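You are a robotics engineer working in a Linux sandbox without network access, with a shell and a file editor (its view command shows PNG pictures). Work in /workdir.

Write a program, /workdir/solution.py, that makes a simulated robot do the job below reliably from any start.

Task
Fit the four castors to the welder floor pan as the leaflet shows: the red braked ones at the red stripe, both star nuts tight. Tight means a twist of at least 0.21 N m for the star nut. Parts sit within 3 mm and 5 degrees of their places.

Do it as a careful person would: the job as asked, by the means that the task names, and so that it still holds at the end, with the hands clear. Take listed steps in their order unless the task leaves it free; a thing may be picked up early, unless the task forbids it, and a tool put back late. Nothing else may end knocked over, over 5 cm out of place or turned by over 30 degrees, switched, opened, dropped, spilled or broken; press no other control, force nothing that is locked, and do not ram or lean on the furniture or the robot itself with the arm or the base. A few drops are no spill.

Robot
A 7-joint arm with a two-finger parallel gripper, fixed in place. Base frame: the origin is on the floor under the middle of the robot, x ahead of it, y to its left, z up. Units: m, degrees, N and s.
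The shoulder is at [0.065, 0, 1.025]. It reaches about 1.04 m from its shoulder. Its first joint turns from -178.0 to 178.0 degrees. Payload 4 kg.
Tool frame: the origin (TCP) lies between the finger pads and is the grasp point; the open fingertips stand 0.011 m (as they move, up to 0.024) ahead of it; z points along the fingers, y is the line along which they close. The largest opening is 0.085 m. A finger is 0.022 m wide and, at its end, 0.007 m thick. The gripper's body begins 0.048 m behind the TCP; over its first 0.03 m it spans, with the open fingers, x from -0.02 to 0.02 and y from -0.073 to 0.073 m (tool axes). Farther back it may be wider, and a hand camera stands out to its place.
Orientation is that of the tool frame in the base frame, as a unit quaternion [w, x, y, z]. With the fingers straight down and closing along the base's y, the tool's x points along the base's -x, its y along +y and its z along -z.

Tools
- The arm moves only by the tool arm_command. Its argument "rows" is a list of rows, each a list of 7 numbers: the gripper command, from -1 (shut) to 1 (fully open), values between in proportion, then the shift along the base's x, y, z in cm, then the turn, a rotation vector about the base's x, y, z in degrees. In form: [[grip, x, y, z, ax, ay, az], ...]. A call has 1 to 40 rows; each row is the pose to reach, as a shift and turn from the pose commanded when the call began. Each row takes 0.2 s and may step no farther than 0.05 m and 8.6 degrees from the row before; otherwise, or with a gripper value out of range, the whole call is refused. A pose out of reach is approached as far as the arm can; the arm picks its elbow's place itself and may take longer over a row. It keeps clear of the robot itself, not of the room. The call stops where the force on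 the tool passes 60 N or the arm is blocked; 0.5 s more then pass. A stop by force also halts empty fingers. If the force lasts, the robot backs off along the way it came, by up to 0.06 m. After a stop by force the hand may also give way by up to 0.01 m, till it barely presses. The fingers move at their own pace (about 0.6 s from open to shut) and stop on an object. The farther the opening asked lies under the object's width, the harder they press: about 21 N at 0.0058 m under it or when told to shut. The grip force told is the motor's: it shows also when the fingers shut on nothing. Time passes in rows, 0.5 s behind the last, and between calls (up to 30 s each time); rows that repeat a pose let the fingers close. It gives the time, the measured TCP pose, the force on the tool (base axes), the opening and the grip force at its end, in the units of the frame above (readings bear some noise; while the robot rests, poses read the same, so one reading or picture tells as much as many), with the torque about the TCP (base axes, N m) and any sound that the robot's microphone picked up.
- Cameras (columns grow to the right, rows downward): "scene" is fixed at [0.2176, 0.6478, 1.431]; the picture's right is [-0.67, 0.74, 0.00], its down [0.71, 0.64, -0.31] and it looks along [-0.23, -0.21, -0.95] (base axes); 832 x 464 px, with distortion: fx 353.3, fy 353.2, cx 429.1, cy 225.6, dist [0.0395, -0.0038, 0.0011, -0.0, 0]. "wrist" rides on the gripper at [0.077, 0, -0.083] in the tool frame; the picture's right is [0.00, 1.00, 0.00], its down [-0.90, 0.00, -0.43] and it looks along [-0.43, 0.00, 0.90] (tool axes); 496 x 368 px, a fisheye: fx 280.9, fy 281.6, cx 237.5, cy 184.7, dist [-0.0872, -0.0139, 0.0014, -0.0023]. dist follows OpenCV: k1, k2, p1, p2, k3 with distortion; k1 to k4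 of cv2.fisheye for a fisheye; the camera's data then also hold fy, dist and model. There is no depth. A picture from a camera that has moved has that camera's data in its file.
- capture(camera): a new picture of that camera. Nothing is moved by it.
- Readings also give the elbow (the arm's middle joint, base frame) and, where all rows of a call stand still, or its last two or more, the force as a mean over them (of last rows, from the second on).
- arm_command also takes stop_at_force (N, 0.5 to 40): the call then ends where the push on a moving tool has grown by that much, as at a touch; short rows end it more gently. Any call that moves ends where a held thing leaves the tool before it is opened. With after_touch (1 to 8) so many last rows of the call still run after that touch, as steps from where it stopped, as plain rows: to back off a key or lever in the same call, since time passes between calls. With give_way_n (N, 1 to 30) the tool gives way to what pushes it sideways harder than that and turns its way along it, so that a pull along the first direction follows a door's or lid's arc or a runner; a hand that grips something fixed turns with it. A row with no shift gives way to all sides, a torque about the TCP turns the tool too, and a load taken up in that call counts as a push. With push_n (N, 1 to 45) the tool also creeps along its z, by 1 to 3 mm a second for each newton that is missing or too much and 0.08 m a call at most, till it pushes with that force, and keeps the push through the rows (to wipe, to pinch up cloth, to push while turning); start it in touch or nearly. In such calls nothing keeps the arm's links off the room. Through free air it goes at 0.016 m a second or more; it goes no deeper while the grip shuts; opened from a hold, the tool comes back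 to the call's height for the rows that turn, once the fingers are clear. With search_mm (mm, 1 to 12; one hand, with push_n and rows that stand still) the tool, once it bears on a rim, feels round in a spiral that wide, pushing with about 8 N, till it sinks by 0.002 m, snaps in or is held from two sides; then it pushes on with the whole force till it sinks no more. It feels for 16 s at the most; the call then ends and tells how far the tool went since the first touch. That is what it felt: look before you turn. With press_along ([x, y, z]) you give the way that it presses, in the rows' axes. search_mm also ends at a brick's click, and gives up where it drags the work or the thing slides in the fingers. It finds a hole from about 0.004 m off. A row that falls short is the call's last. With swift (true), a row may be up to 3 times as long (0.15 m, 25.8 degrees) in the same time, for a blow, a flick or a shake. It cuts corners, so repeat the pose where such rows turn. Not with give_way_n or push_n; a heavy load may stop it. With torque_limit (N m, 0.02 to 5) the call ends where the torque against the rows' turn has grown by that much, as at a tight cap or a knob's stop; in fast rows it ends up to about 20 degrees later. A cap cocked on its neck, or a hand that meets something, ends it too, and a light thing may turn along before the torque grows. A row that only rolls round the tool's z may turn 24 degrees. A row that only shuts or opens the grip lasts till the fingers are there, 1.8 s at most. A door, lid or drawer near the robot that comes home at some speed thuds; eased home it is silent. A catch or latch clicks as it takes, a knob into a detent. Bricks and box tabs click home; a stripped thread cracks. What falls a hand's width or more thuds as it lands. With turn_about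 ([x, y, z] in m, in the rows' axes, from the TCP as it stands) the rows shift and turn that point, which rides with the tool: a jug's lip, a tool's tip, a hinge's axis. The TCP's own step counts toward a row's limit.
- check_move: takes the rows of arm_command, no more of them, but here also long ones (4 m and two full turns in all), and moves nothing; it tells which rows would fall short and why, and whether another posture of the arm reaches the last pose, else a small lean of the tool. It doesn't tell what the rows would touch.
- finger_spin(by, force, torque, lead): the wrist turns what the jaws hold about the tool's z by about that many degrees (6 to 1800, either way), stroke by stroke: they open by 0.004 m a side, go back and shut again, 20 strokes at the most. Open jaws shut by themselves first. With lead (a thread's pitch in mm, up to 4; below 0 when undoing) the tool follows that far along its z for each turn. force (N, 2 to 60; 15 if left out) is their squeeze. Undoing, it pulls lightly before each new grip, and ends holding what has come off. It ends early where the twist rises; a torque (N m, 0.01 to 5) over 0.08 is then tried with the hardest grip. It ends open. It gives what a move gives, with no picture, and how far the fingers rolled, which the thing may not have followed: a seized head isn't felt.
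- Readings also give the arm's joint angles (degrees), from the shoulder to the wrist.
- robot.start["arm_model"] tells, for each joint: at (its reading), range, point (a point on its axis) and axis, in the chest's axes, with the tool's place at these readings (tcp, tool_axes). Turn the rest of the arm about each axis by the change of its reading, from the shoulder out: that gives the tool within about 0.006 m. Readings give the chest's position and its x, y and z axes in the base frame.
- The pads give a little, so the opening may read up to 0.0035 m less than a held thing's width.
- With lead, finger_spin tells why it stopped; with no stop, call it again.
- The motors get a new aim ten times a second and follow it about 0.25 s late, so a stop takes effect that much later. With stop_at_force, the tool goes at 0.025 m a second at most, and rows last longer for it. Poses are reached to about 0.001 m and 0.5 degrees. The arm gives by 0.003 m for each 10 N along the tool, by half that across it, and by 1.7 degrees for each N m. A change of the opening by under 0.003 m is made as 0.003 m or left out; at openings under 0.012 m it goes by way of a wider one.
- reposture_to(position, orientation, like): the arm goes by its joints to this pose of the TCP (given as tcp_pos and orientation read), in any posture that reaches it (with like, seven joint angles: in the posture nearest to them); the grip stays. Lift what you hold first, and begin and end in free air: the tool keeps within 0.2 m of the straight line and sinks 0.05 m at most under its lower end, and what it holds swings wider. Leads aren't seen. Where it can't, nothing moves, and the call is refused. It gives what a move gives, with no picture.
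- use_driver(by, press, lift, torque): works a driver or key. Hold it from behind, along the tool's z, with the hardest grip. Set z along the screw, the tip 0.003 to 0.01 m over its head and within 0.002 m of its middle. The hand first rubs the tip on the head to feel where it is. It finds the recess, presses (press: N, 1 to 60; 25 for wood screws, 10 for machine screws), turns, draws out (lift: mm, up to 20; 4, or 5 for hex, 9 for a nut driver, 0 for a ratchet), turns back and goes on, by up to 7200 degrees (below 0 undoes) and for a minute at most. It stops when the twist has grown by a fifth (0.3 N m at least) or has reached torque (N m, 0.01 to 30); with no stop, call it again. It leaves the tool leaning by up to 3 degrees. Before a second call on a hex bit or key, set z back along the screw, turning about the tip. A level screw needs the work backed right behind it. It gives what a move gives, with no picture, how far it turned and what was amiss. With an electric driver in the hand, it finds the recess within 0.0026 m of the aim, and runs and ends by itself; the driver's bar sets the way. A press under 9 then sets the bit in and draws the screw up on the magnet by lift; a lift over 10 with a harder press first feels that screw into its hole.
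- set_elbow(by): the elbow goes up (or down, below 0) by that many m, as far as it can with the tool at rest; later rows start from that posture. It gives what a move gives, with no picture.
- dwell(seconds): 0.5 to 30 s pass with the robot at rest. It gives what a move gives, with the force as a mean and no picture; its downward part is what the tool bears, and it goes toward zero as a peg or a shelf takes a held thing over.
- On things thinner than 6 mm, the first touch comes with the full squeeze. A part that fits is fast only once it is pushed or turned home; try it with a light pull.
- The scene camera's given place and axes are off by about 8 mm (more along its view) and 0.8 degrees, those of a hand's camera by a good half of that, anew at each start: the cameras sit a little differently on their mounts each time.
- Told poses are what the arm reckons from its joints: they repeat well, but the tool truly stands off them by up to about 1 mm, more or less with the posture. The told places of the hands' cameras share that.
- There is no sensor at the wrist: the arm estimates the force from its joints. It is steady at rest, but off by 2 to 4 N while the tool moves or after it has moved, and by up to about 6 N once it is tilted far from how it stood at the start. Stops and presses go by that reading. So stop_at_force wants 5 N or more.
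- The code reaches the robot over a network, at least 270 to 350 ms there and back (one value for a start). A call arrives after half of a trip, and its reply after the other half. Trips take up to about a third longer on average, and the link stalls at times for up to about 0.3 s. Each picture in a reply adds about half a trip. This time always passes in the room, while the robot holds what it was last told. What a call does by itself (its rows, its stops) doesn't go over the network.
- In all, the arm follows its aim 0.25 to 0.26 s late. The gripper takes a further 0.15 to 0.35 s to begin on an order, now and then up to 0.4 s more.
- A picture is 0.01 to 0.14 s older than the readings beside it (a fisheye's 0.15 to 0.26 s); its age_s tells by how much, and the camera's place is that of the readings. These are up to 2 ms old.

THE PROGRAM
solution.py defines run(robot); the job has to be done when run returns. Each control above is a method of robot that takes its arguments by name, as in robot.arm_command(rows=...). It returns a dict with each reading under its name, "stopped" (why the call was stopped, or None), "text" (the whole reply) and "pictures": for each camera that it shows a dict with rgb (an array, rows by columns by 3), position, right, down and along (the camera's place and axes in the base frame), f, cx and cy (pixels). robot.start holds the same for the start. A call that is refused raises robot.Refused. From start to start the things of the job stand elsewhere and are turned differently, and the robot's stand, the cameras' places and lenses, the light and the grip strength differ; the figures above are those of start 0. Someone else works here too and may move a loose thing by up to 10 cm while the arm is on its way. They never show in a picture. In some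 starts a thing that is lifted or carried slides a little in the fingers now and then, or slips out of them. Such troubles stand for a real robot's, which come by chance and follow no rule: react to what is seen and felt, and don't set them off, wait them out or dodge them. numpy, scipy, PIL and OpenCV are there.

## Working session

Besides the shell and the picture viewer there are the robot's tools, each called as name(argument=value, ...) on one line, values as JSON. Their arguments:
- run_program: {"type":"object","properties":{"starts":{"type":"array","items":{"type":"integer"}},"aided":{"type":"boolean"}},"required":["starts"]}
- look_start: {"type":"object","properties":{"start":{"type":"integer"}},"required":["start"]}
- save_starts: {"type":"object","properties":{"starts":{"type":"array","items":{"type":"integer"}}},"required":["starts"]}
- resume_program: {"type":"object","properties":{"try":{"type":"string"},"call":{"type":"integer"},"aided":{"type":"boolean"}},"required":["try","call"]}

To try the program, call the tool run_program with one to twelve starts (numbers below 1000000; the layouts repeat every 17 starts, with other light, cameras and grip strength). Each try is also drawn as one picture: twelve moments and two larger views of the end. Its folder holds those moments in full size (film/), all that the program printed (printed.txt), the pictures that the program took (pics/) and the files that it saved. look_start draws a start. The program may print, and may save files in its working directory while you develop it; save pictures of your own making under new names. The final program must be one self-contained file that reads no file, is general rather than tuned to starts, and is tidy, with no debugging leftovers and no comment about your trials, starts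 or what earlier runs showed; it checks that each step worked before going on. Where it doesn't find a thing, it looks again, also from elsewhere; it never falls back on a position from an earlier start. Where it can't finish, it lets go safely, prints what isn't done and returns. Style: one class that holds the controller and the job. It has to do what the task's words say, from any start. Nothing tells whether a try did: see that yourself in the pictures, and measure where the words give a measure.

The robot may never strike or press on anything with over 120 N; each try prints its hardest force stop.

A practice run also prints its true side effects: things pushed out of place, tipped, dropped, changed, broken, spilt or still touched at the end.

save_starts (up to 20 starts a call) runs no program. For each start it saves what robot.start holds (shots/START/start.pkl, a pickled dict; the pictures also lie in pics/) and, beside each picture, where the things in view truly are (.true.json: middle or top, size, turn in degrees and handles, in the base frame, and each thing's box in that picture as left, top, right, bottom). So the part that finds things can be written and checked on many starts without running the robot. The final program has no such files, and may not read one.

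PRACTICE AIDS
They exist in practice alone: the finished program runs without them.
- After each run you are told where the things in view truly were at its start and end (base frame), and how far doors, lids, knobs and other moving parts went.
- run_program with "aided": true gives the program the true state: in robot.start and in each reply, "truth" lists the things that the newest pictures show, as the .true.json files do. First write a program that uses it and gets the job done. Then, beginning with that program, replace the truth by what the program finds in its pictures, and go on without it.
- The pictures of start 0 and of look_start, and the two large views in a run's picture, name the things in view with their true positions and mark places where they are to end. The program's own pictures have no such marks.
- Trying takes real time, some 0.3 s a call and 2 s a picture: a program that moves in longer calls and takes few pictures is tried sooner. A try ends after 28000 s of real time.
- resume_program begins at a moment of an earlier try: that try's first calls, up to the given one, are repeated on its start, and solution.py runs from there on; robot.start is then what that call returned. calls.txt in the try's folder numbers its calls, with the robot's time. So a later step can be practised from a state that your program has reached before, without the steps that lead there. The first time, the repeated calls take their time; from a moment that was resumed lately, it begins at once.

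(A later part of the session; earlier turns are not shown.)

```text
start 262: the program ran to its end; ended at 1336 s after 572 calls; force stops 0; side effects: none; picture: runs/072_start262/film.png
truly, at the start (base frame, m): welder floor pan middle [0.402, 0.552, 0.756], turned -41.0 degrees; braked castor middle [0.433, 0.284, 0.732], turned 28.0 degrees; braked castor middle [0.16, 0.558, 0.732], turned -87.0 degrees; clamp bar middle [0.117, 0.665, 0.739], turned 97.0 degrees; wide washer middle [0.243, 0.421, 0.746], turned -50.0 degrees; plain castor middle [0.238, 0.725, 0.732], turned -79.0 degrees; plain castor middle [0.542, 0.379, 0.732], turned -16.0 degrees; clamp bar middle [0.328, 0.291, 0.739], turned -133.0 degrees; wide washer middle [0.281, 0.377, 0.746], turned -50.0 degrees; star nut middle [0.213, 0.498, 0.736], turned 6.0 degrees; star nut middle [0.482, 0.335, 0.736], turned 160.0 degrees; braked castor wheel middle [0.161, 0.544, 0.771], turned to -0.0 degrees (shut 0.0, open 360.0); braked castor fork middle [0.161, 0.553, 0.752], turned to 0.0 degrees (shut 0.0, open 360.0); braked castor pedal middle [0.162, 0.524, 0.742], turned to -0.0 degrees (shut 0.0, open 24.0); washer rest middle [0.262, 0.399, 0.737], turned -50.0 degrees; plain castor wheel middle [0.24, 0.711, 0.771], turned to -0.0 degrees (shut 0.0, open 360.0)
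truly, at the end (base frame, m): welder floor pan middle [0.402, 0.552, 0.756], turned -41.0 degrees; braked castor middle [0.379, 0.661, 0.752], turned 48.0 degrees; braked castor middle [0.291, 0.562, 0.752], turned -131.0 degrees; clamp bar middle [0.469, 0.492, 0.76], turned 139.0 degrees; plain castor middle [0.426, 0.444, 0.752], turned -132.0 degrees; plain castor middle [0.514, 0.542, 0.752], turned 49.0 degrees; clamp bar middle [0.335, 0.612, 0.76], turned -41.0 degrees; star nut middle [0.47, 0.493, 0.778], turned 18.0 degrees; star nut middle [0.335, 0.612, 0.778], turned 171.0 degrees; plain castor wheel middle [0.523, 0.552, 0.791], turned to -0.8 degrees (shut 0.0, open 360.0); plain castor wheel middle [0.417, 0.433, 0.791], turned to -1.2 degrees (shut 0.0, open 360.0); plain castor fork middle [0.517, 0.545, 0.772], turned to -0.3 degrees (shut 0.0, open 360.0); plain castor fork middle [0.423, 0.44, 0.772], turned to 1.8 degrees (shut 0.0, open 360.0); braked castor wheel middle [0.388, 0.672, 0.791], turned to -1.7 degrees (shut 0.0, open 360.0); braked castor wheel middle [0.282, 0.552, 0.791], turned to 0.7 degrees (shut 0.0, open 360.0); braked castor fork middle [0.382, 0.665, 0.772], turned to 0.1 degrees (shut 0.0, open 360.0)
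truly, parts that move: braked castor wheel turns from 0 (shut) to 360 (open) degrees: -0 at the start, -1.7 to 0.7 on the way, 0.7 at the end; braked castor fork turns from 0 (shut) to 360 (open) degrees: 0 at the start, -0.3 to 0.2 on the way, 0.1 at the end; braked castor pedal turns from 0 (shut) to 24 (open) degrees: -0 at the start, -0 to -0 on the way, -0 at the end; plain castor wheel turns from 0 (shut) to 360 (open) degrees: -0 at the start, -0.7 to -0 on the way, -0.7 at the end; plain castor fork turns from 0 (shut) to 360 (open) degrees: 0 at the start, -0.4 to 1.7 on the way, 1.7 at the end; plain castor wheel turns from 0 (shut) to 360 (open) degrees: -0 at the start, -0 to -0 on the way, -0 at the end; plain castor wheel turns from 0 (shut) to 360 (open) degrees: -0 at the start, -0 to -0 on the way, -0 at the end; braked castor wheel turns from 0 (shut) to 360 (open) degrees: -0 at the start, -0 to -0 on the way, -0 at the end
Done: all four castors are fitted and both nuts are tight.

start 263: the program ran to its end; ended at 1530 s after 663 calls; force stops 0; side effects: none; picture: runs/072_start263/film.png
truly, at the start (base frame, m): welder floor pan middle [0.404, 0.496, 0.756], turned -41.0 degrees; braked castor middle [0.348, 0.307, 0.732], turned 93.0 degrees; braked castor middle [0.168, 0.573, 0.732], turned -166.0 degrees; clamp bar middle [0.117, 0.504, 0.739], turned -109.0 degrees; wide washer middle [0.218, 0.386, 0.746], turned -55.0 degrees; plain castor middle [0.294, 0.677, 0.732], turned -26.0 degrees; plain castor middle [0.589, 0.368, 0.732], turned -41.0 degrees; clamp bar middle [0.488, 0.175, 0.739], turned 157.0 degrees; wide washer middle [0.251, 0.338, 0.746], turned -55.0 degrees; star nut middle [0.152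, 0.416, 0.736], turned 58.0 degrees; star nut middle [0.269, 0.432, 0.736], turned 136.0 degrees; braked castor wheel middle [0.155, 0.569, 0.771], turned to -0.0 degrees (shut 0.0, open 360.0); braked castor fork middle [0.164, 0.572, 0.752], turned to 0.0 degrees (shut 0.0, open 360.0); braked castor pedal middle [0.135, 0.564, 0.742], turned to -0.0 degrees (shut 0.0, open 24.0); washer rest middle [0.234, 0.362, 0.737], turned -55.0 degrees; braked castor wheel middle [0.347, 0.321, 0.771], turned to -0.0 degrees (shut 0.0, open 360.0)
truly, at the end (base frame, m): welder floor pan middle [0.403, 0.496, 0.756], turned -42.0 degrees; braked castor middle [0.379, 0.606, 0.752], turned 48.0 degrees; braked castor middle [0.291, 0.507, 0.752], turned -132.0 degrees; clamp bar middle [0.336, 0.556, 0.76], turned 139.0 degrees; plain castor middle [0.427, 0.388, 0.752], turned -132.0 degrees; plain castor middle [0.514, 0.486, 0.752], turned 49.0 degrees; clamp bar middle [0.47, 0.436, 0.76], turned 138.0 degrees; star nut middle [0.47, 0.436, 0.778], turned -112.0 degrees; star nut middle [0.336, 0.556, 0.778], turned 129.0 degrees; plain castor wheel middle [0.417, 0.377, 0.791], turned to -1.2 degrees (shut 0.0, open 360.0); plain castor wheel middle [0.523, 0.496, 0.791], turned to 1.2 degrees (shut 0.0, open 360.0); plain castor fork middle [0.423, 0.384, 0.772], turned to -0.5 degrees (shut 0.0, open 360.0); plain castor fork middle [0.517, 0.49, 0.772], turned to 0.4 degrees (shut 0.0, open 360.0); braked castor wheel middle [0.282, 0.496, 0.791], turned to 0.9 degrees (shut 0.0, open 360.0); braked castor wheel middle [0.389, 0.616, 0.791], turned to -1.4 degrees (shut 0.0, open 360.0); braked castor fork middle [0.288, 0.503, 0.772], turned to -0.6 degrees (shut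 0.0, open 360.0)
truly, parts that move: braked castor wheel turns from 0 (shut) to 360 (open) degrees: -0 at the start, -0 to -0 on the way, -0 at the end; braked castor fork turns from 0 (shut) to 360 (open) degrees: 0 at the start, -1.1 to 0.4 on the way, -0.6 at the end; braked castor pedal turns from 0 (shut) to 24 (open) degrees: -0 at the start, -0 to -0 on the way, -0 at the end; braked castor wheel turns from 0 (shut) to 360 (open) degrees: -0 at the start, -0 to -0 on the way, -0 at the end; braked castor wheel turns from 0 (shut) to 360 (open) degrees: -0 at the start, -1.4 to 0.9 on the way, -1.4 at the end; plain castor wheel turns from 0 (shut) to 360 (open) degrees: -0 at the start, -0.6 to 2.3 on the way, -0.6 at the end; plain castor fork turns from 0 (shut) to 360 (open) degrees: 0 at the start, -2.5 to 0.5 on the way, -0.5 at the end; braked castor wheel turns from 0 (shut) to 360 (open) degrees: 0.3 at the start, -0.2 to 0.9 on the way, 0.9 at the end
Setback after 253 s: the arm did not get through (stopped in row 4: the held thing left the tool; the commanded pose is now the measured one)
Setback after 700 s: the arm did not get through (stopped in row 4: the held thing left the tool; the commanded pose is now the measured one)
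Done: all four castors are fitted and both nuts are tight.

start 264: the program ran to its end; ended at 1399 s after 603 calls; force stops 0; side effects: none; picture: runs/072_start264/film.png
truly, at the start (base frame, m): welder floor pan middle [0.415, 0.612, 0.756], turned -53.0 degrees; braked castor middle [0.46, 0.349, 0.732], turned -17.0 degrees; braked castor middle [0.211, 0.704, 0.732], turned 137.0 degrees; clamp bar middle [0.078, 0.683, 0.739], turned 81.0 degrees; wide washer middle [0.245, 0.483, 0.746], turned -61.0 degrees; plain castor middle [0.226, 0.808, 0.732], turned -53.0 degrees; plain castor middle [0.666, 0.46, 0.732], turned 49.0 degrees; clamp bar middle [0.587, 0.416, 0.739], turned 25.0 degrees; wide washer middle [0.273, 0.432, 0.746], turned -61.0 degrees; star nut middle [0.212, 0.606, 0.736], turned -143.0 degrees; star nut middle [0.354, 0.407, 0.736], turned -23.0 degrees; washer rest middle [0.259, 0.458, 0.737], turned -61.0 degrees; brass outlet guide middle [0.052, 0.77, 0.746], turned 45.0 degrees; braked castor wheel middle [0.201, 0.714, 0.771], turned to -0.0 degrees (shut 0.0, open 360.0); braked castor fork middle [0.207, 0.707, 0.752], turned to 0.0 degrees (shut 0.0, open 360.0); braked castor pedal middle [0.186, 0.727, 0.742], turned to -0.0 degrees (shut 0.0, open 24.0)
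truly, at the end (base frame, m): welder floor pan middle [0.415, 0.612, 0.756], turned -53.0 degrees; braked castor middle [0.308, 0.645, 0.752], turned -143.0 degrees; braked castor middle [0.414, 0.723, 0.752], turned 37.0 degrees; clamp bar middle [0.361, 0.684, 0.76], turned -53.0 degrees; plain castor middle [0.415, 0.5, 0.752], turned -143.0 degrees; plain castor middle [0.521, 0.579, 0.752], turned 37.0 degrees; clamp bar middle [0.468, 0.539, 0.76], turned -53.0 degrees; star nut middle [0.361, 0.684, 0.778], turned 166.0 degrees; star nut middle [0.468, 0.54, 0.778], turned -36.0 degrees; braked castor wheel middle [0.297, 0.637, 0.791], turned to -0.2 degrees (shut 0.0, open 360.0); braked castor fork middle [0.304, 0.642, 0.772], turned to -0.6 degrees (shut 0.0, open 360.0); braked castor wheel middle [0.425, 0.732, 0.791], turned to -2.4 degrees (shut 0.0, open 360.0); braked castor pedal middle [0.28, 0.625, 0.762], turned to -0.0 degrees (shut 0.0, open 24.0); braked castor fork middle [0.418, 0.726, 0.772], turned to 0.3 degrees (shut 0.0, open 360.0); braked castor pedal middle [0.441, 0.744, 0.762], turned to -0.0 degrees (shut 0.0, open 24.0); plain castor wheel middle [0.404, 0.492, 0.791], turned to -1.6 degrees (shut 0.0, open 360.0)
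truly, parts that move: braked castor wheel turns from 0 (shut) to 360 (open) degrees: -0 at the start, -2 to 0.5 on the way, 0.1 at the end; braked castor fork turns from 0 (shut) to 360 (open) degrees: 0 at the start, -0.7 to 0.1 on the way, -0.6 at the end; braked castor pedal turns from 0 (shut) to 24 (open) degrees: -0 at the start, -0 to -0 on the way, -0 at the end; braked castor wheel turns from 0 (shut) to 360 (open) degrees: -0 at the start, -0 to -0 on the way, -0 at the end; braked castor fork turns from 0 (shut) to 360 (open) degrees: 0 at the start, 0 to 0 on the way, 0 at the end; braked castor wheel turns from 0 (shut) to 360 (open) degrees: -0 at the start, -0 to -0 on the way, -0 at the end; braked castor fork turns from 0 (shut) to 360 (open) degrees: 0 at the start, 0 to 0 on the way, 0 at the end; plain castor wheel turns from 0 (shut) to 360 (open) degrees: -0 at the start, -1.6 to 0.2 on the way, -1.6 at the end
Done: all four castors are fitted and both nuts are tight.

start 265: the program ran to its end; ended at 1368 s after 591 calls; force stops 0; side effects: none; picture: runs/072_start265/film.png
truly, at the start (base frame, m): welder floor pan middle [0.4, 0.513, 0.756], turned -45.0 degrees; braked castor middle [0.45, 0.306, 0.732], turned 45.0 degrees; braked castor middle [0.135, 0.685, 0.732], turned -41.0 degrees; clamp bar middle [0.211, 0.586, 0.739], turned -73.0 degrees; wide washer middle [0.297, 0.323, 0.746], turned -42.0 degrees; plain castor middle [0.282, 0.78, 0.732], turned 105.0 degrees; plain castor middle [0.59, 0.417, 0.732], turned 145.0 degrees; clamp bar middle [0.477, 0.186, 0.739], turned 30.0 degrees; wide washer middle [0.34, 0.284, 0.746], turned -42.0 degrees; star nut middle [0.221, 0.331, 0.736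], turned -85.0 degrees; star nut middle [0.267, 0.381, 0.736], turned 89.0 degrees; braked castor wheel middle [0.146, 0.676, 0.771], turned to -0.0 degrees (shut 0.0, open 360.0); braked castor pedal middle [0.161, 0.662, 0.742], turned to -0.0 degrees (shut 0.0, open 24.0); braked castor fork middle [0.139, 0.682, 0.752], turned to 0.0 degrees (shut 0.0, open 360.0); brass outlet guide middle [0.052, 0.7, 0.746], turned 45.0 degrees; washer rest middle [0.318, 0.304, 0.737], turned -42.0 degrees
truly, at the end (base frame, m): welder floor pan middle [0.4, 0.515, 0.756], turned -45.0 degrees; braked castor middle [0.382, 0.625, 0.752], turned 45.0 degrees; braked castor middle [0.29, 0.532, 0.752], turned -135.0 degrees; clamp bar middle [0.336, 0.578, 0.76], turned -44.0 degrees; plain castor middle [0.51, 0.499, 0.752], turned 46.0 degrees; plain castor middle [0.417, 0.405, 0.752], turned -135.0 degrees; clamp bar middle [0.464, 0.451, 0.76], turned 136.0 degrees; star nut middle [0.464, 0.452, 0.778], turned -78.0 degrees; star nut middle [0.336, 0.579, 0.778], turned -36.0 degrees; plain castor wheel middle [0.407, 0.395, 0.791], turned to -2.1 degrees (shut 0.0, open 360.0); plain castor wheel middle [0.52, 0.508, 0.791], turned to -1.2 degrees (shut 0.0, open 360.0); plain castor fork middle [0.414, 0.402, 0.772], turned to 1.1 degrees (shut 0.0, open 360.0); plain castor fork middle [0.514, 0.502, 0.772], turned to -1.0 degrees (shut 0.0, open 360.0); braked castor wheel middle [0.28, 0.522, 0.791], turned to 0.4 degrees (shut 0.0, open 360.0); braked castor wheel middle [0.392, 0.635, 0.791], turned to -2.0 degrees (shut 0.0, open 360.0); braked castor fork middle [0.286, 0.528, 0.772], turned to 0.7 degrees (shut 0.0, open 360.0)
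truly, parts that move: braked castor wheel turns from 0 (shut) to 360 (open) degrees: -0 at the start, -2 to 0.4 on the way, 0.4 at the end; braked castor pedal turns from 0 (shut) to 24 (open) degrees: -0 at the start, -0 to -0 on the way, -0 at the end; braked castor fork turns from 0 (shut) to 360 (open) degrees: 0 at the start, 0 to 0.8 on the way, 0.7 at the end; plain castor wheel turns from 0 (shut) to 360 (open) degrees: -0 at the start, -1.2 to -0 on the way, -1.2 at the end; plain castor fork turns from 0 (shut) to 360 (open) degrees: 0 at the start, -0.7 to 0.8 on the way, 0.8 at the end; braked castor wheel turns from 0 (shut) to 360 (open) degrees: 0 at the start, 0 to 0 on the way, 0 at the end; braked castor wheel turns from 0 (shut) to 360 (open) degrees: -0 at the start, -0 to -0 on the way, -0 at the end; braked castor wheel turns from 0 (shut) to 360 (open) degrees: 0 at the start, 0 to 0 on the way, 0 at the end
Done: all four castors are fitted and both nuts are tight.

start 266: the program ran to its end; ended at 1432 s after 623 calls; force stops 0; side effects: none; picture: runs/072_start266/film.png
truly, at the start (base frame, m): welder floor pan middle [0.353, 0.523, 0.756], turned -144.0 degrees; braked castor middle [0.504, 0.402, 0.732], turned 16.0 degrees; braked castor middle [0.099, 0.597, 0.732], turned -177.0 degrees; clamp bar middle [0.088, 0.446, 0.739], turned 50.0 degrees; wide washer middle [0.225, 0.358, 0.746], turned -44.0 degrees; plain castor middle [0.239, 0.739, 0.732], turned 178.0 degrees; plain castor middle [0.573, 0.507, 0.732], turned 24.0 degrees; clamp bar middle [0.566, 0.271, 0.739], turned 156.0 degrees; wide washer middle [0.267, 0.318, 0.746], turned -44.0 degrees; star nut middle [0.138, 0.381, 0.736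], turned 165.0 degrees; star nut middle [0.431, 0.303, 0.736], turned 100.0 degrees; braked castor wheel middle [0.517, 0.406, 0.771], turned to -0.0 degrees (shut 0.0, open 360.0); braked castor fork middle [0.508, 0.403, 0.752], turned to 0.0 degrees (shut 0.0, open 360.0); braked castor pedal middle [0.537, 0.412, 0.742], turned to -0.0 degrees (shut 0.0, open 24.0); washer rest middle [0.246, 0.338, 0.737], turned -44.0 degrees; plain castor wheel middle [0.586, 0.513, 0.771], turned to -0.0 degrees (shut 0.0, open 360.0)
truly, at the end (base frame, m): welder floor pan middle [0.352, 0.523, 0.756], turned -144.0 degrees; braked castor middle [0.386, 0.629, 0.752], turned 126.0 degrees; braked castor middle [0.464, 0.523, 0.752], turned -54.0 degrees; clamp bar middle [0.28, 0.469, 0.76], turned 37.0 degrees; plain castor middle [0.319, 0.416, 0.752], turned -54.0 degrees; plain castor middle [0.241, 0.522, 0.752], turned 126.0 degrees; clamp bar middle [0.425, 0.576, 0.76], turned -143.0 degrees; star nut middle [0.425, 0.576, 0.778], turned 104.0 degrees; star nut middle [0.28, 0.469, 0.778], turned 62.0 degrees; braked castor wheel middle [0.472, 0.512, 0.791], turned to -0.5 degrees (shut 0.0, open 360.0); braked castor wheel middle [0.378, 0.64, 0.791], turned to -1.0 degrees (shut 0.0, open 360.0); braked castor fork middle [0.467, 0.519, 0.772], turned to 1.4 degrees (shut 0.0, open 360.0); braked castor fork middle [0.383, 0.633, 0.772], turned to -1.8 degrees (shut 0.0, open 360.0); braked castor pedal middle [0.367, 0.657, 0.762], turned to -0.0 degrees (shut 0.0, open 24.0); plain castor wheel middle [0.327, 0.405, 0.791], turned to -1.6 degrees (shut 0.0, open 360.0); plain castor wheel middle [0.233, 0.534, 0.791], turned to -0.1 degrees (shut 0.0, open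 360.0)
truly, parts that move: braked castor wheel turns from 0 (shut) to 360 (open) degrees: -0 at the start, -0.4 to 0.5 on the way, -0.1 at the end; braked castor fork turns from 0 (shut) to 360 (open) degrees: 0 at the start, -1.1 to 1.5 on the way, 1.5 at the end; braked castor pedal turns from 0 (shut) to 24 (open) degrees: -0 at the start, -0 to -0 on the way, -0 at the end; plain castor wheel turns from 0 (shut) to 360 (open) degrees: -0 at the start, -1.6 to 21 on the way, -1.6 at the end; plain castor wheel turns from 0 (shut) to 360 (open) degrees: -0 at the start, -0 to -0 on the way, -0 at the end; plain castor wheel turns from 0 (shut) to 360 (open) degrees: -0 at the start, -0 to -0 on the way, -0 at the end; plain castor fork turns from 0 (shut) to 360 (open) degrees: 0 at the start, -0.3 to 0.1 on the way, -0.3 at the end; braked castor wheel turns from 0 (shut) to 360 (open) degrees: -0 at the start, -0 to 0.1 on the way, 0.1 at the end
Done: all four castors are fitted and both nuts are tight.

start 267: the program ran to its end; ended at 1343 s after 564 calls; force stops 0; side effects: none; picture: runs/072_start267/film.png
truly, at the start (base frame, m): welder floor pan middle [0.379, 0.41, 0.756], turned -39.0 degrees; braked castor middle [0.438, 0.185, 0.732], turned 179.0 degrees; braked castor middle [0.118, 0.446, 0.732], turned -50.0 degrees; clamp bar middle [0.042, 0.509, 0.739], turned -8.0 degrees; wide washer middle [0.191, 0.364, 0.746], turned -35.0 degrees; plain castor middle [0.145, 0.585, 0.732], turned -106.0 degrees; plain castor middle [0.582, 0.306, 0.732], turned 6.0 degrees; clamp bar middle [0.452, 0.062, 0.739], turned -91.0 degrees; wide washer middle [0.239, 0.33, 0.746], turned -35.0 degrees; star nut middle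 [0.107, 0.347, 0.736], turned -130.0 degrees; star nut middle [0.312, 0.211, 0.736], turned -161.0 degrees; braked castor wheel middle [0.424, 0.185, 0.771], turned to -0.0 degrees (shut 0.0, open 360.0); braked castor fork middle [0.433, 0.185, 0.752], turned to 0.0 degrees (shut 0.0, open 360.0); braked castor pedal middle [0.403, 0.186, 0.742], turned to -0.0 degrees (shut 0.0, open 24.0); washer rest middle [0.215, 0.347, 0.737], turned -35.0 degrees; plain castor wheel middle [0.596, 0.308, 0.771], turned to -0.0 degrees (shut 0.0, open 360.0)
truly, at the end (base frame, m): welder floor pan middle [0.379, 0.41, 0.756], turned -39.0 degrees; braked castor middle [0.267, 0.415, 0.752], turned -129.0 degrees; braked castor middle [0.35, 0.518, 0.752], turned 51.0 degrees; clamp bar middle [0.309, 0.466, 0.76], turned -38.0 degrees; plain castor middle [0.408, 0.303, 0.752], turned -129.0 degrees; plain castor middle [0.49, 0.405, 0.752], turned 51.0 degrees; clamp bar middle [0.449, 0.354, 0.76], turned -38.0 degrees; star nut middle [0.309, 0.467, 0.778], turned -139.0 degrees; star nut middle [0.449, 0.354, 0.778], turned -170.0 degrees; braked castor wheel middle [0.359, 0.529, 0.791], turned to -0.8 degrees (shut 0.0, open 360.0); braked castor wheel middle [0.259, 0.404, 0.791], turned to -0.7 degrees (shut 0.0, open 360.0); braked castor fork middle [0.354, 0.522, 0.772], turned to -0.2 degrees (shut 0.0, open 360.0); braked castor fork middle [0.264, 0.411, 0.772], turned to 0.5 degrees (shut 0.0, open 360.0); braked castor pedal middle [0.372, 0.545, 0.762], turned to -0.0 degrees (shut 0.0, open 24.0); braked castor pedal middle [0.246, 0.388, 0.762], turned to -0.0 degrees (shut 0.0, open 24.0); plain castor wheel middle [0.399, 0.292, 0.791], turned to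 -1.2 degrees (shut 0.0, open 360.0)
truly, parts that move: braked castor wheel turns from 0 (shut) to 360 (open) degrees: -0 at the start, -0 to 0.1 on the way, 0.1 at the end; braked castor fork turns from 0 (shut) to 360 (open) degrees: 0 at the start, -0.3 to 0.6 on the way, 0.5 at the end; braked castor pedal turns from 0 (shut) to 24 (open) degrees: -0 at the start, -0 to -0 on the way, -0 at the end; plain castor wheel turns from 0 (shut) to 360 (open) degrees: -0 at the start, -1.2 to 0.1 on the way, -1.2 at the end; braked castor wheel turns from 0 (shut) to 360 (open) degrees: -0 at the start, -0 to -0 on the way, -0 at the end; braked castor wheel turns from 0 (shut) to 360 (open) degrees: -0 at the start, -0 to -0 on the way, -0 at the end; plain castor fork turns from 0 (shut) to 360 (open) degrees: 0 at the start, -0.8 to 0.6 on the way, -0.8 at the end; braked castor pedal turns from 0 (shut) to 24 (open) degrees: -0 at the start, -0 to -0 on the way, -0 at the end
Done: all four castors are fitted and both nuts are tight.

start 268: the program ran to its end; ended at 2293 s after 991 calls; force stops 0; side effects: none; picture: runs/072_start268/film.png
truly, at the start (base frame, m): welder floor pan middle [0.399, 0.557, 0.756], turned -48.0 degrees; braked castor middle [0.519, 0.277, 0.732], turned -17.0 degrees; braked castor middle [0.188, 0.602, 0.732], turned 142.0 degrees; clamp bar middle [0.083, 0.63, 0.739], turned -155.0 degrees; wide washer middle [0.236, 0.427, 0.746], turned -37.0 degrees; plain castor middle [0.234, 0.717, 0.732], turned -23.0 degrees; plain castor middle [0.669, 0.506, 0.732], turned -23.0 degrees; clamp bar middle [0.429, 0.19, 0.739], turned 81.0 degrees; wide washer middle [0.282, 0.392, 0.746], turned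 -37.0 degrees; star nut middle [0.158, 0.49, 0.736], turned -52.0 degrees; star nut middle [0.426, 0.344, 0.736], turned -155.0 degrees; braked castor wheel middle [0.532, 0.273, 0.771], turned to -0.0 degrees (shut 0.0, open 360.0); braked castor fork middle [0.523, 0.276, 0.752], turned to 0.0 degrees (shut 0.0, open 360.0); washer rest middle [0.259, 0.409, 0.737], turned -37.0 degrees; plain castor wheel middle [0.682, 0.5, 0.771], turned to -0.0 degrees (shut 0.0, open 360.0); plain castor fork middle [0.673, 0.504, 0.752], turned to 0.0 degrees (shut 0.0, open 360.0)
truly, at the end (base frame, m): welder floor pan middle [0.4, 0.557, 0.756], turned -48.0 degrees; braked castor middle [0.389, 0.668, 0.752], turned 42.0 degrees; braked castor middle [0.29, 0.58, 0.752], turned -138.0 degrees; clamp bar middle [0.46, 0.49, 0.76], turned 132.0 degrees; plain castor middle [0.41, 0.446, 0.752], turned -138.0 degrees; plain castor middle [0.509, 0.534, 0.752], turned 42.0 degrees; clamp bar middle [0.339, 0.624, 0.76], turned 132.0 degrees; star nut middle [0.46, 0.49, 0.778], turned -46.0 degrees; star nut middle [0.34, 0.624, 0.778], turned -149.0 degrees; braked castor wheel middle [0.28, 0.571, 0.791], turned to -0.1 degrees (shut 0.0, open 360.0); braked castor fork middle [0.287, 0.577, 0.772], turned to -0.1 degrees (shut 0.0, open 360.0); braked castor wheel middle [0.399, 0.678, 0.791], turned to -0.6 degrees (shut 0.0, open 360.0); braked castor pedal middle [0.265, 0.557, 0.762], turned to -0.0 degrees (shut 0.0, open 24.0); braked castor fork middle [0.393, 0.671, 0.772], turned to 0.4 degrees (shut 0.0, open 360.0); plain castor wheel middle [0.4, 0.437, 0.791], turned to -0.7 degrees (shut 0.0, open 360.0); plain castor fork middle [0.407, 0.443, 0.772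], turned to 0.4 degrees (shut 0.0, open 360.0)
truly, parts that move: braked castor wheel turns from 0 (shut) to 360 (open) degrees: -0 at the start, -0.1 to -0 on the way, -0 at the end; braked castor fork turns from 0 (shut) to 360 (open) degrees: 0 at the start, -0.3 to 0.3 on the way, -0.1 at the end; plain castor wheel turns from 0 (shut) to 360 (open) degrees: -0 at the start, -0.7 to 190.3 on the way, -0.7 at the end; plain castor fork turns from 0 (shut) to 360 (open) degrees: 0 at the start, -0.7 to 0.5 on the way, 0.4 at the end; braked castor pedal turns from 0 (shut) to 24 (open) degrees: -0 at the start, -0 to -0 on the way, -0 at the end; braked castor wheel turns from 0 (shut) to 360 (open) degrees: -0 at the start, -0 to -0 on the way, -0 at the end; braked castor fork turns from 0 (shut) to 360 (open) degrees: 0 at the start, 0 to 0 on the way, 0 at the end; braked castor wheel turns from 0 (shut) to 360 (open) degrees: -0 at the start, -0 to -0 on the way, -0 at the end
Setback after 348 s: the arm did not get through (stopped in row 6: the held thing left the tool; the commanded pose is now the measured one)
Setback after 488 s: the arm did not get through (stopped in row 5: the held thing left the tool; the commanded pose is now the measured one)
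Setback after 708 s: the arm did not get through (stopped in row 7: the held thing left the tool; the commanded pose is now the measured one)
Setback after 833 s: the arm did not get through (stopped in row 6: the held thing left the tool; the commanded pose is now the measured one)
Setback after 1038 s: the arm did not get through (stopped in row 10: the held thing left the tool; the commanded pose is now the measured one)
Setback after 1190 s: the arm did not get through (stopped in row 1: the held thing left the tool; the commanded pose is now the measured one)
Setback after 1252 s: the clamp bar could not be lifted (stopped in row 4: the held thing left the tool; the commanded pose is now the measured one)
Done: all four castors are fitted and both nuts are tight.

start 269: the program ran to its end; ended at 1403 s after 605 calls; force stops 0; side effects: none; picture: runs/072_start269/film.png
truly, at the start (base frame, m): welder floor pan middle [0.318, 0.459, 0.756], turned 47.0 degrees; braked castor middle [0.381, 0.278, 0.732], turned -49.0 degrees; braked castor middle [0.099, 0.533, 0.732], turned -77.0 degrees; clamp bar middle [0.175, 0.702, 0.739], turned 59.0 degrees; wide washer middle [0.203, 0.317, 0.746], turned -49.0 degrees; plain castor middle [0.176, 0.59, 0.732], turned 29.0 degrees; plain castor middle [0.498, 0.203, 0.732], turned 21.0 degrees; clamp bar middle [0.507, 0.338, 0.739], turned 140.0 degrees; wide washer middle [0.241, 0.273, 0.746], turned -49.0 degrees; star nut middle [0.131, 0.391, 0.736], turned 145.0 degrees; star nut middle [0.303, 0.23, 0.736], turned 77.0 degrees; braked castor wheel middle [0.102, 0.519, 0.771], turned to -0.0 degrees (shut 0.0, open 360.0); braked castor fork middle [0.1, 0.528, 0.752],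 turned to 0.0 degrees (shut 0.0, open 360.0); braked castor pedal middle [0.106, 0.5, 0.742], turned to -0.0 degrees (shut 0.0, open 24.0); plain castor wheel middle [0.188, 0.597, 0.771], turned to -0.0 degrees (shut 0.0, open 360.0); plain castor fork middle [0.18, 0.593, 0.752], turned to 0.0 degrees (shut 0.0, open 360.0)
truly, at the end (base frame, m): welder floor pan middle [0.318, 0.459, 0.756], turned 47.0 degrees; braked castor middle [0.209, 0.439, 0.752], turned 137.0 degrees; braked castor middle [0.305, 0.348, 0.752], turned -43.0 degrees; clamp bar middle [0.38, 0.524, 0.76], turned 47.0 degrees; plain castor middle [0.428, 0.48, 0.752], turned -43.0 degrees; plain castor middle [0.331, 0.57, 0.752], turned 137.0 degrees; clamp bar middle [0.256, 0.394, 0.76], turned -133.0 degrees; star nut middle [0.38, 0.525, 0.778], turned 70.0 degrees; star nut middle [0.257, 0.393, 0.778], turned 48.0 degrees; plain castor wheel middle [0.321, 0.58, 0.791], turned to -0.7 degrees (shut 0.0, open 360.0); plain castor wheel middle [0.438, 0.47, 0.791], turned to 0.0 degrees (shut 0.0, open 360.0); plain castor fork middle [0.328, 0.573, 0.772], turned to -1.0 degrees (shut 0.0, open 360.0); plain castor fork middle [0.431, 0.476, 0.772], turned to 0.1 degrees (shut 0.0, open 360.0); braked castor wheel middle [0.199, 0.449, 0.791], turned to -1.1 degrees (shut 0.0, open 360.0); braked castor wheel middle [0.315, 0.339, 0.791], turned to -0.3 degrees (shut 0.0, open 360.0); braked castor fork middle [0.205, 0.443, 0.772], turned to -2.1 degrees (shut 0.0, open 360.0)
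truly, parts that move: braked castor wheel turns from 0 (shut) to 360 (open) degrees: -0 at the start, -1.4 to -0 on the way, -1.1 at the end; braked castor fork turns from 0 (shut) to 360 (open) degrees: 0 at the start, -2.2 to 0.8 on the way, -2.1 at the end; braked castor pedal turns from 0 (shut) to 24 (open) degrees: -0 at the start, -0 to -0 on the way, -0 at the end; plain castor wheel turns from 0 (shut) to 360 (open) degrees: -0 at the start, -0.4 to 0.6 on the way, 0.3 at the end; plain castor fork turns from 0 (shut) to 360 (open) degrees: 0 at the start, -1.1 to 0 on the way, -1.1 at the end; braked castor wheel turns from 0 (shut) to 360 (open) degrees: -0 at the start, -0.2 to -0 on the way, -0.2 at the end; braked castor wheel turns from 0 (shut) to 360 (open) degrees: -0 at the start, -0 to -0 on the way, -0 at the end; braked castor wheel turns from 0 (shut) to 360 (open) degrees: -0 at the start, -0 to -0 on the way, -0 at the end
Done: all four castors are fitted and both nuts are tight.

start 270: the program ran to its end; ended at 2737 s after 1108 calls; force stops 0; side effects: none; picture: runs/072_start270/film.png
truly, at the start (base frame, m): welder floor pan middle [0.354, 0.534, 0.756], turned -46.0 degrees; braked castor middle [0.489, 0.307, 0.732], turned 21.0 degrees; braked castor middle [0.206, 0.771, 0.732], turned 153.0 degrees; clamp bar middle [0.103, 0.621, 0.739], turned -80.0 degrees; wide washer middle [0.243, 0.403, 0.746], turned -62.0 degrees; plain castor middle [0.29, 0.814, 0.732], turned 140.0 degrees; plain castor middle [0.535, 0.416, 0.732], turned -168.0 degrees; clamp bar middle [0.456, 0.233, 0.739], turned 41.0 degrees; wide washer middle [0.27, 0.352, 0.746], turned -62.0 degrees; star nut middle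 [0.101, 0.501, 0.736], turned -123.0 degrees; star nut middle [0.363, 0.282, 0.736], turned -27.0 degrees; braked castor wheel middle [0.502, 0.312, 0.771], turned to -0.0 degrees (shut 0.0, open 360.0); braked castor fork middle [0.494, 0.309, 0.752], turned to 0.0 degrees (shut 0.0, open 360.0); braked castor pedal middle [0.521, 0.319, 0.742], turned to -0.0 degrees (shut 0.0, open 24.0); washer rest middle [0.257, 0.378, 0.737], turned -62.0 degrees; plain castor wheel middle [0.521, 0.413, 0.771], turned to -0.0 degrees (shut 0.0, open 360.0)
truly, at the end (base frame, m): welder floor pan middle [0.353, 0.534, 0.756], turned -46.0 degrees; braked castor middle [0.339, 0.645, 0.752], turned 43.0 degrees; braked castor middle [0.243, 0.554, 0.753], turned -46.0 degrees; clamp bar middle [0.291, 0.6, 0.76], turned -47.0 degrees; plain castor middle [0.463, 0.515, 0.752], turned 44.0 degrees; plain castor middle [0.368, 0.424, 0.752], turned -136.0 degrees; clamp bar middle [0.415, 0.469, 0.76], turned 134.0 degrees; star nut middle [0.415, 0.469, 0.778], turned -126.0 degrees; star nut middle [0.291, 0.599, 0.778], turned -21.0 degrees; plain castor wheel middle [0.473, 0.524, 0.791], turned to -33.0 degrees (shut 0.0, open 360.0); plain castor wheel middle [0.358, 0.414, 0.791], turned to -0.6 degrees (shut 0.0, open 360.0); plain castor fork middle [0.467, 0.518, 0.772], turned to 0.7 degrees (shut 0.0, open 360.0); plain castor fork middle [0.364, 0.42, 0.772], turned to -0.3 degrees (shut 0.0, open 360.0); braked castor wheel middle [0.35, 0.654, 0.791], turned to -1.0 degrees (shut 0.0, open 360.0); braked castor wheel middle [0.233, 0.545, 0.791], turned to 362.2 degrees (shut 0.0, open 360.0); braked castor fork middle [0.343, 0.648, 0.772], turned to -0.3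 degrees (shut 0.0, open 360.0)
truly, parts that move: braked castor wheel turns from 0 (shut) to 360 (open) degrees: -0 at the start, -9.3 to 389.6 on the way, -1 at the end; braked castor fork turns from 0 (shut) to 360 (open) degrees: 0 at the start, -103.8 to 0 on the way, -0.3 at the end; braked castor pedal turns from 0 (shut) to 24 (open) degrees: -0 at the start, -0 to 0.4 on the way, -0 at the end; plain castor wheel turns from 0 (shut) to 360 (open) degrees: -0 at the start, -0 to 21.4 on the way, 0 at the end; plain castor fork turns from 0 (shut) to 360 (open) degrees: 0 at the start, -5.1 to 0.1 on the way, -0.3 at the end; braked castor wheel turns from 0 (shut) to 360 (open) degrees: -0 at the start, -0 to -0 on the way, -0 at the end; braked castor wheel turns from 0 (shut) to 360 (open) degrees: -0 at the start, -0 to -0 on the way, -0 at the end; braked castor fork turns from 0 (shut) to 360 (open) degrees: -0.6 at the start, -0.7 to -0.1 on the way, -0.3 at the end
Setback after 159 s: the arm did not get through (stopped in row 7: the held thing left the tool; the commanded pose is now the measured one)
Setback after 279 s: the fingers missed the braked castor
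Setback after 406 s: the fingers missed the braked castor
Setback after 521 s: the fingers missed the braked castor
Setback after 924 s: the fingers missed the braked castor
Setback after 1060 s: the fingers missed the braked castor
Setback after 1655 s: the fingers missed the plain castor
Done: all four castors are fitted and both nuts are tight.
```

```bash
cd /workdir; ls runs/072_start261 runs/072_start261/pics | head -60; sed -n 1,135p runs/072_start261/calls.txt | cut -c1-170
```

```text
runs/072_start261:
calls.txt
film
film.png
pics
printed.txt
solution.py

runs/072_start261/pics:
000_scene.json
000_scene.png
000_wrist.json
000_wrist.png
001_scene.json
001_scene.png
004_wrist.json
004_wrist.png
007_wrist.json
007_wrist.png
011_wrist.json
011_wrist.png
013_wrist.json
013_wrist.png
018_wrist.json
018_wrist.png
023_wrist.json
023_wrist.png
028_wrist.json
028_wrist.png
031_wrist.json
031_wrist.png
038_wrist.json
038_wrist.png
048_wrist.json
048_wrist.png
053_wrist.json
053_wrist.png
057_wrist.json
057_wrist.png
069_wrist.json
069_wrist.png
081_wrist.json
081_wrist.png
091_wrist.json
091_wrist.png
1002_wrist.json
1002_wrist.png
1004_wrist.json
1004_wrist.png
1007_wrist.json
1007_wrist.png
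1011_wrist.json
1011_wrist.png
1013_wrist.json
1013_wrist.png
1016_wrist.json
1016_wrist.png
101_wrist.json
101_wrist.png
1020_wrist.json
1 0.2 s capture
2 6.2 s arm_command
3 6.5 s capture
4 8.9 s arm_command
5 10.8 s arm_command
6 11.1 s capture
7 13.5 s arm_command
8 15.1 s arm_command
9 15.4 s capture
10 17.8 s arm_command
11 18.1 s capture
12 20.5 s arm_command
13 22.9 s set_elbow
14 24.5 s arm_command
15 24.8 s capture
16 27.2 s arm_command
17 29.1 s arm_command
18 30.4 s set_elbow
19 30.8 s capture
20 33.1 s arm_command
21 35.2 s arm_command
22 37.1 s arm_command
23 37.4 s capture
24 40.8 s arm_command
25 41.1 s capture
26 72.8 s arm_command
27 75.1 s arm_command
28 77.5 s arm_command
29 78.9 s arm_command
30 79.3 s capture
31 80.8 s arm_command
32 83.5 s arm_command
33 84.7 s arm_command
34 85.9 s arm_command
35 87.2 s arm_command
36 89.1 s arm_command
37 90.3 s arm_command
38 90.7 s capture
39 95.6 s arm_command
40 97.8 s arm_command
41 99.1 s arm_command
42 99.4 s capture
43 107.0 s arm_command
44 109.4 s arm_command
45 109.8 s capture
46 119.7 s arm_command
47 121.1 s arm_command
48 122.4 s arm_command
49 123.6 s arm_command
50 124.8 s arm_command
51 128.0 s arm_command
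52 129.4 s arm_command
53 130.4 s arm_command
54 132.4 s arm_command
55 132.8 s capture
56 134.8 s arm_command
57 136.2 s arm_command
58 138.3 s arm_command
59 139.6 s set_elbow
60 141.6 s arm_command
61 143.5 s set_elbow
62 144.9 s arm_command
63 147.5 s arm_command
64 148.9 s arm_command
65 149.2 s capture
66 151.1 s arm_command
67 153.7 s arm_command
68 154.9 s arm_command
69 156.2 s arm_command
70 157.4 s arm_command
71 159.3 s arm_command
72 160.6 s arm_command
73 160.9 s capture
74 166.4 s arm_command
75 169.5 s arm_command
76 171.6 s arm_command
77 173.6 s arm_command
78 175.2 s arm_command
79 178.2 s arm_command
80 180.2 s arm_command
81 180.6 s capture
82 188.5 s arm_command
83 190.9 s arm_command
84 191.3 s capture
85 199.7 s arm_command
86 201.4 s arm_command
87 202.6 s arm_command
88 203.8 s arm_command
89 205.1 s arm_command
90 209.3 s arm_command
91 210.8 s arm_command
92 211.8 s arm_command
93 213.8 s arm_command
94 214.2 s capture
95 220.1 s arm_command
96 221.9 s arm_command
97 223.6 s arm_command
98 225.2 s set_elbow
99 225.5 s capture
100 228.2 s arm_command
101 228.6 s capture
102 231.1 s arm_command
103 232.5 s arm_command
104 232.8 s capture
105 235.2 s arm_command
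106 237.2 s arm_command
107 239.2 s arm_command
108 239.6 s capture
109 242.7 s arm_command
110 245.0 s arm_command
111 245.4 s capture
112 248.3 s arm_command
113 248.6 s capture
114 252.7 s arm_command
115 253.1 s capture
116 272.3 s arm_command
117 272.7 s capture
118 278.8 s arm_command
119 280.6 s arm_command
120 282.7 s arm_command
121 284.1 s arm_command
122 285.6 s set_elbow
123 288.5 s arm_command
124 289.9 s arm_command
125 290.3 s capture
126 291.9 s arm_command
127 294.7 s arm_command
128 295.9 s arm_command
129 297.2 s arm_command
130 298.4 s arm_command
131 300.0 s arm_command
132 301.3 s arm_command
133 301.6 s capture
134 306.6 s arm_command
135 309.4 s arm_command
```

View /workdir/runs/072_start261/film.png

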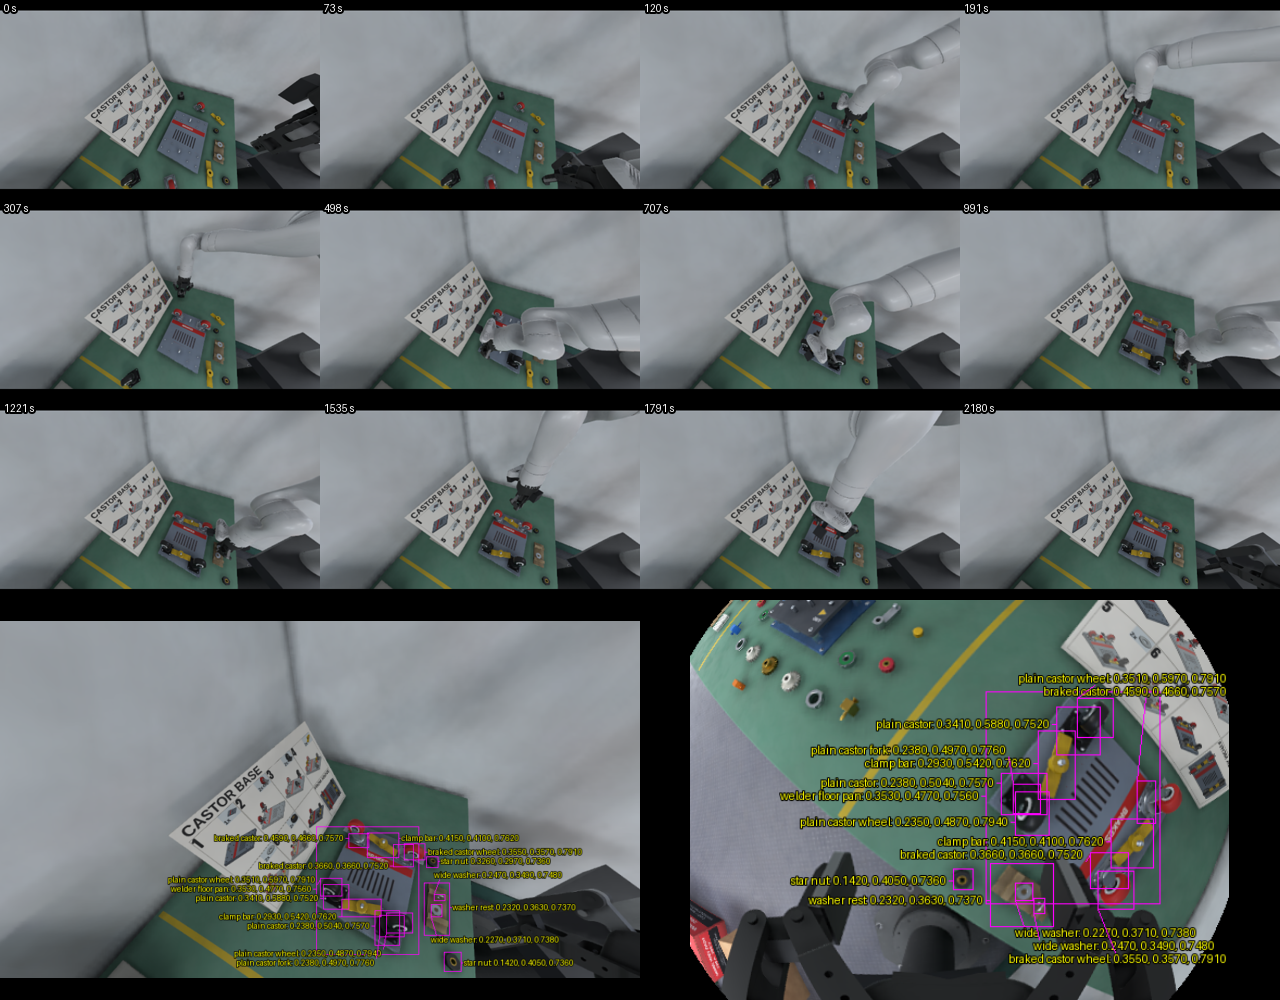

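```bash
cd /workdir/tmp; cat t78.py; cat t76.py | head -60; python t78.py 072_start261 175 365 4
```

```text
import sys,glob,cv2,numpy as np
def captures(run):
    t=[float(l.split()[1]) for l in open(f'/workdir/runs/{run}/calls.txt') if l.split()[-1]=='capture']
    p=sorted(glob.glob(f'/workdir/runs/{run}/pics/*.png'),key=lambda p:int(p.split('/')[-1].split('_')[0]))[2:]
    return list(zip(t,p))
run,t0,t1=sys.argv[1],float(sys.argv[2]),float(sys.argv[3]); cols=int(sys.argv[4]) if len(sys.argv)>4 else 3
ims=[]
for t,p in captures(run):
    if t0<=t<=t1 and 'wrist' in p:
        im=cv2.imread(p); cv2.putText(im,f'{t:.0f} {p.split("/")[-1]}',(5,15),0,0.5,(0,255,255),1); ims.append(im)
while len(ims)%cols: ims.append(np.zeros_like(ims[0]))
cv2.imwrite('m.png',np.vstack([np.hstack(ims[i:i+cols]) for i in range(0,len(ims),cols)]))
# rebuild the state of a final-build run from its pictures
from t75 import *
import os
def captures(run):
    t=[float(l.split()[1]) for l in open(f'/workdir/runs/{run}/calls.txt') if l.split()[-1]=='capture']
    p=sorted(glob.glob(f'/workdir/runs/{run}/pics/*.png'),key=lambda p:int(p.split('/')[-1].split('_')[0]))[2:]
    assert len(t)==len(p),(len(t),len(p))
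    return [(a,b[:-4]) for a,b in zip(t,p)]
def surveyed(run):
    rb=Fake(run); f=S.CastorFitter(rb); f.unflip=lambda:None
    cache=f'/workdir/tmp/state_{run}.pkl'
    if os.path.exists(cache): vars(f).update(pickle.load(open(cache,'rb')))
    else:
        f.survey(); pickle.dump({k:v for k,v in vars(f).items() if k not in('robot','unflip')},open(cache,'wb'))
    return f
def views_at(f,run,t0,t1,opening=0.04):
    f.opening=opening
    return [f.view_of('wrist',load(p)) for t,p in captures(run) if t0<t<=t1 and 'wrist' in p]
def chart(f,views,half=0.42):
    g=S.level_grid(f.pan[:3,3],f.bench+0.005,int(half/0.001),0.001); tot=0; w=1e-9
    for v in views:
        px=S.project(v,g); k=S.sample(v.clear,px)*S.sharpness(v,g)**4; tot=tot+k[...,None]*S.sample(v.rgb.astype(np.float32),px); w=w+k
    im=np.clip(1.3*tot/w[...,None],0,255).astype(np.uint8)
    for m,c in ((S.at_cells(f.clutter,g),(255,0,255)),(S.at_cells(S.relief(f.known()),g)>0,(0,255,255))):
        cv2.drawContours(im,cv2.findContours(m.astype(np.uint8),cv2.RETR_LIST,cv2.CHAIN_APPROX_NONE)[0],-1,c,1)
    return im[::-1]
if __name__=='__main__':
    ims=[]
    for run,spans,done in (('037_start202',[(666,706),(706,749)],1),('037_start203',[(904,942),(1055,1095)],None)):
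        f=surveyed(run); print(run,[(p.name[:6],p.pose[:2,3].round(3).tolist()) for p in f.loose])
        f.loose=[p for p in f.loose if p.name in('washer','washer rest','star nut')]
        f.fitted=[S.new_part(n,seat=s) for n in S.ORDER[:3] for s in S.seats(n)]
        if done: f.fitted.append(S.new_part('washer',seat=S.seats('washer')[0])); f.forget(min(f.lying('washer'),key=lambda p:p.pose[1,3]))
        for t0,t1 in spans:
            views=views_at(f,run,t0,t1); f.track_pan(views[4]); f.take_stock(views)
            print(t0,len(views),[(p.name[:8],p.pose[:3,3].round(3).tolist()) for p in f.loose],[round(f.plan_fitting(p).cost,1) for p in f.lying('washer')])
            ims.append(chart(f,views))
    cv2.imwrite('m.png',np.vstack([np.hstack(ims[:2]),np.hstack(ims[2:])])[...,::-1])
```

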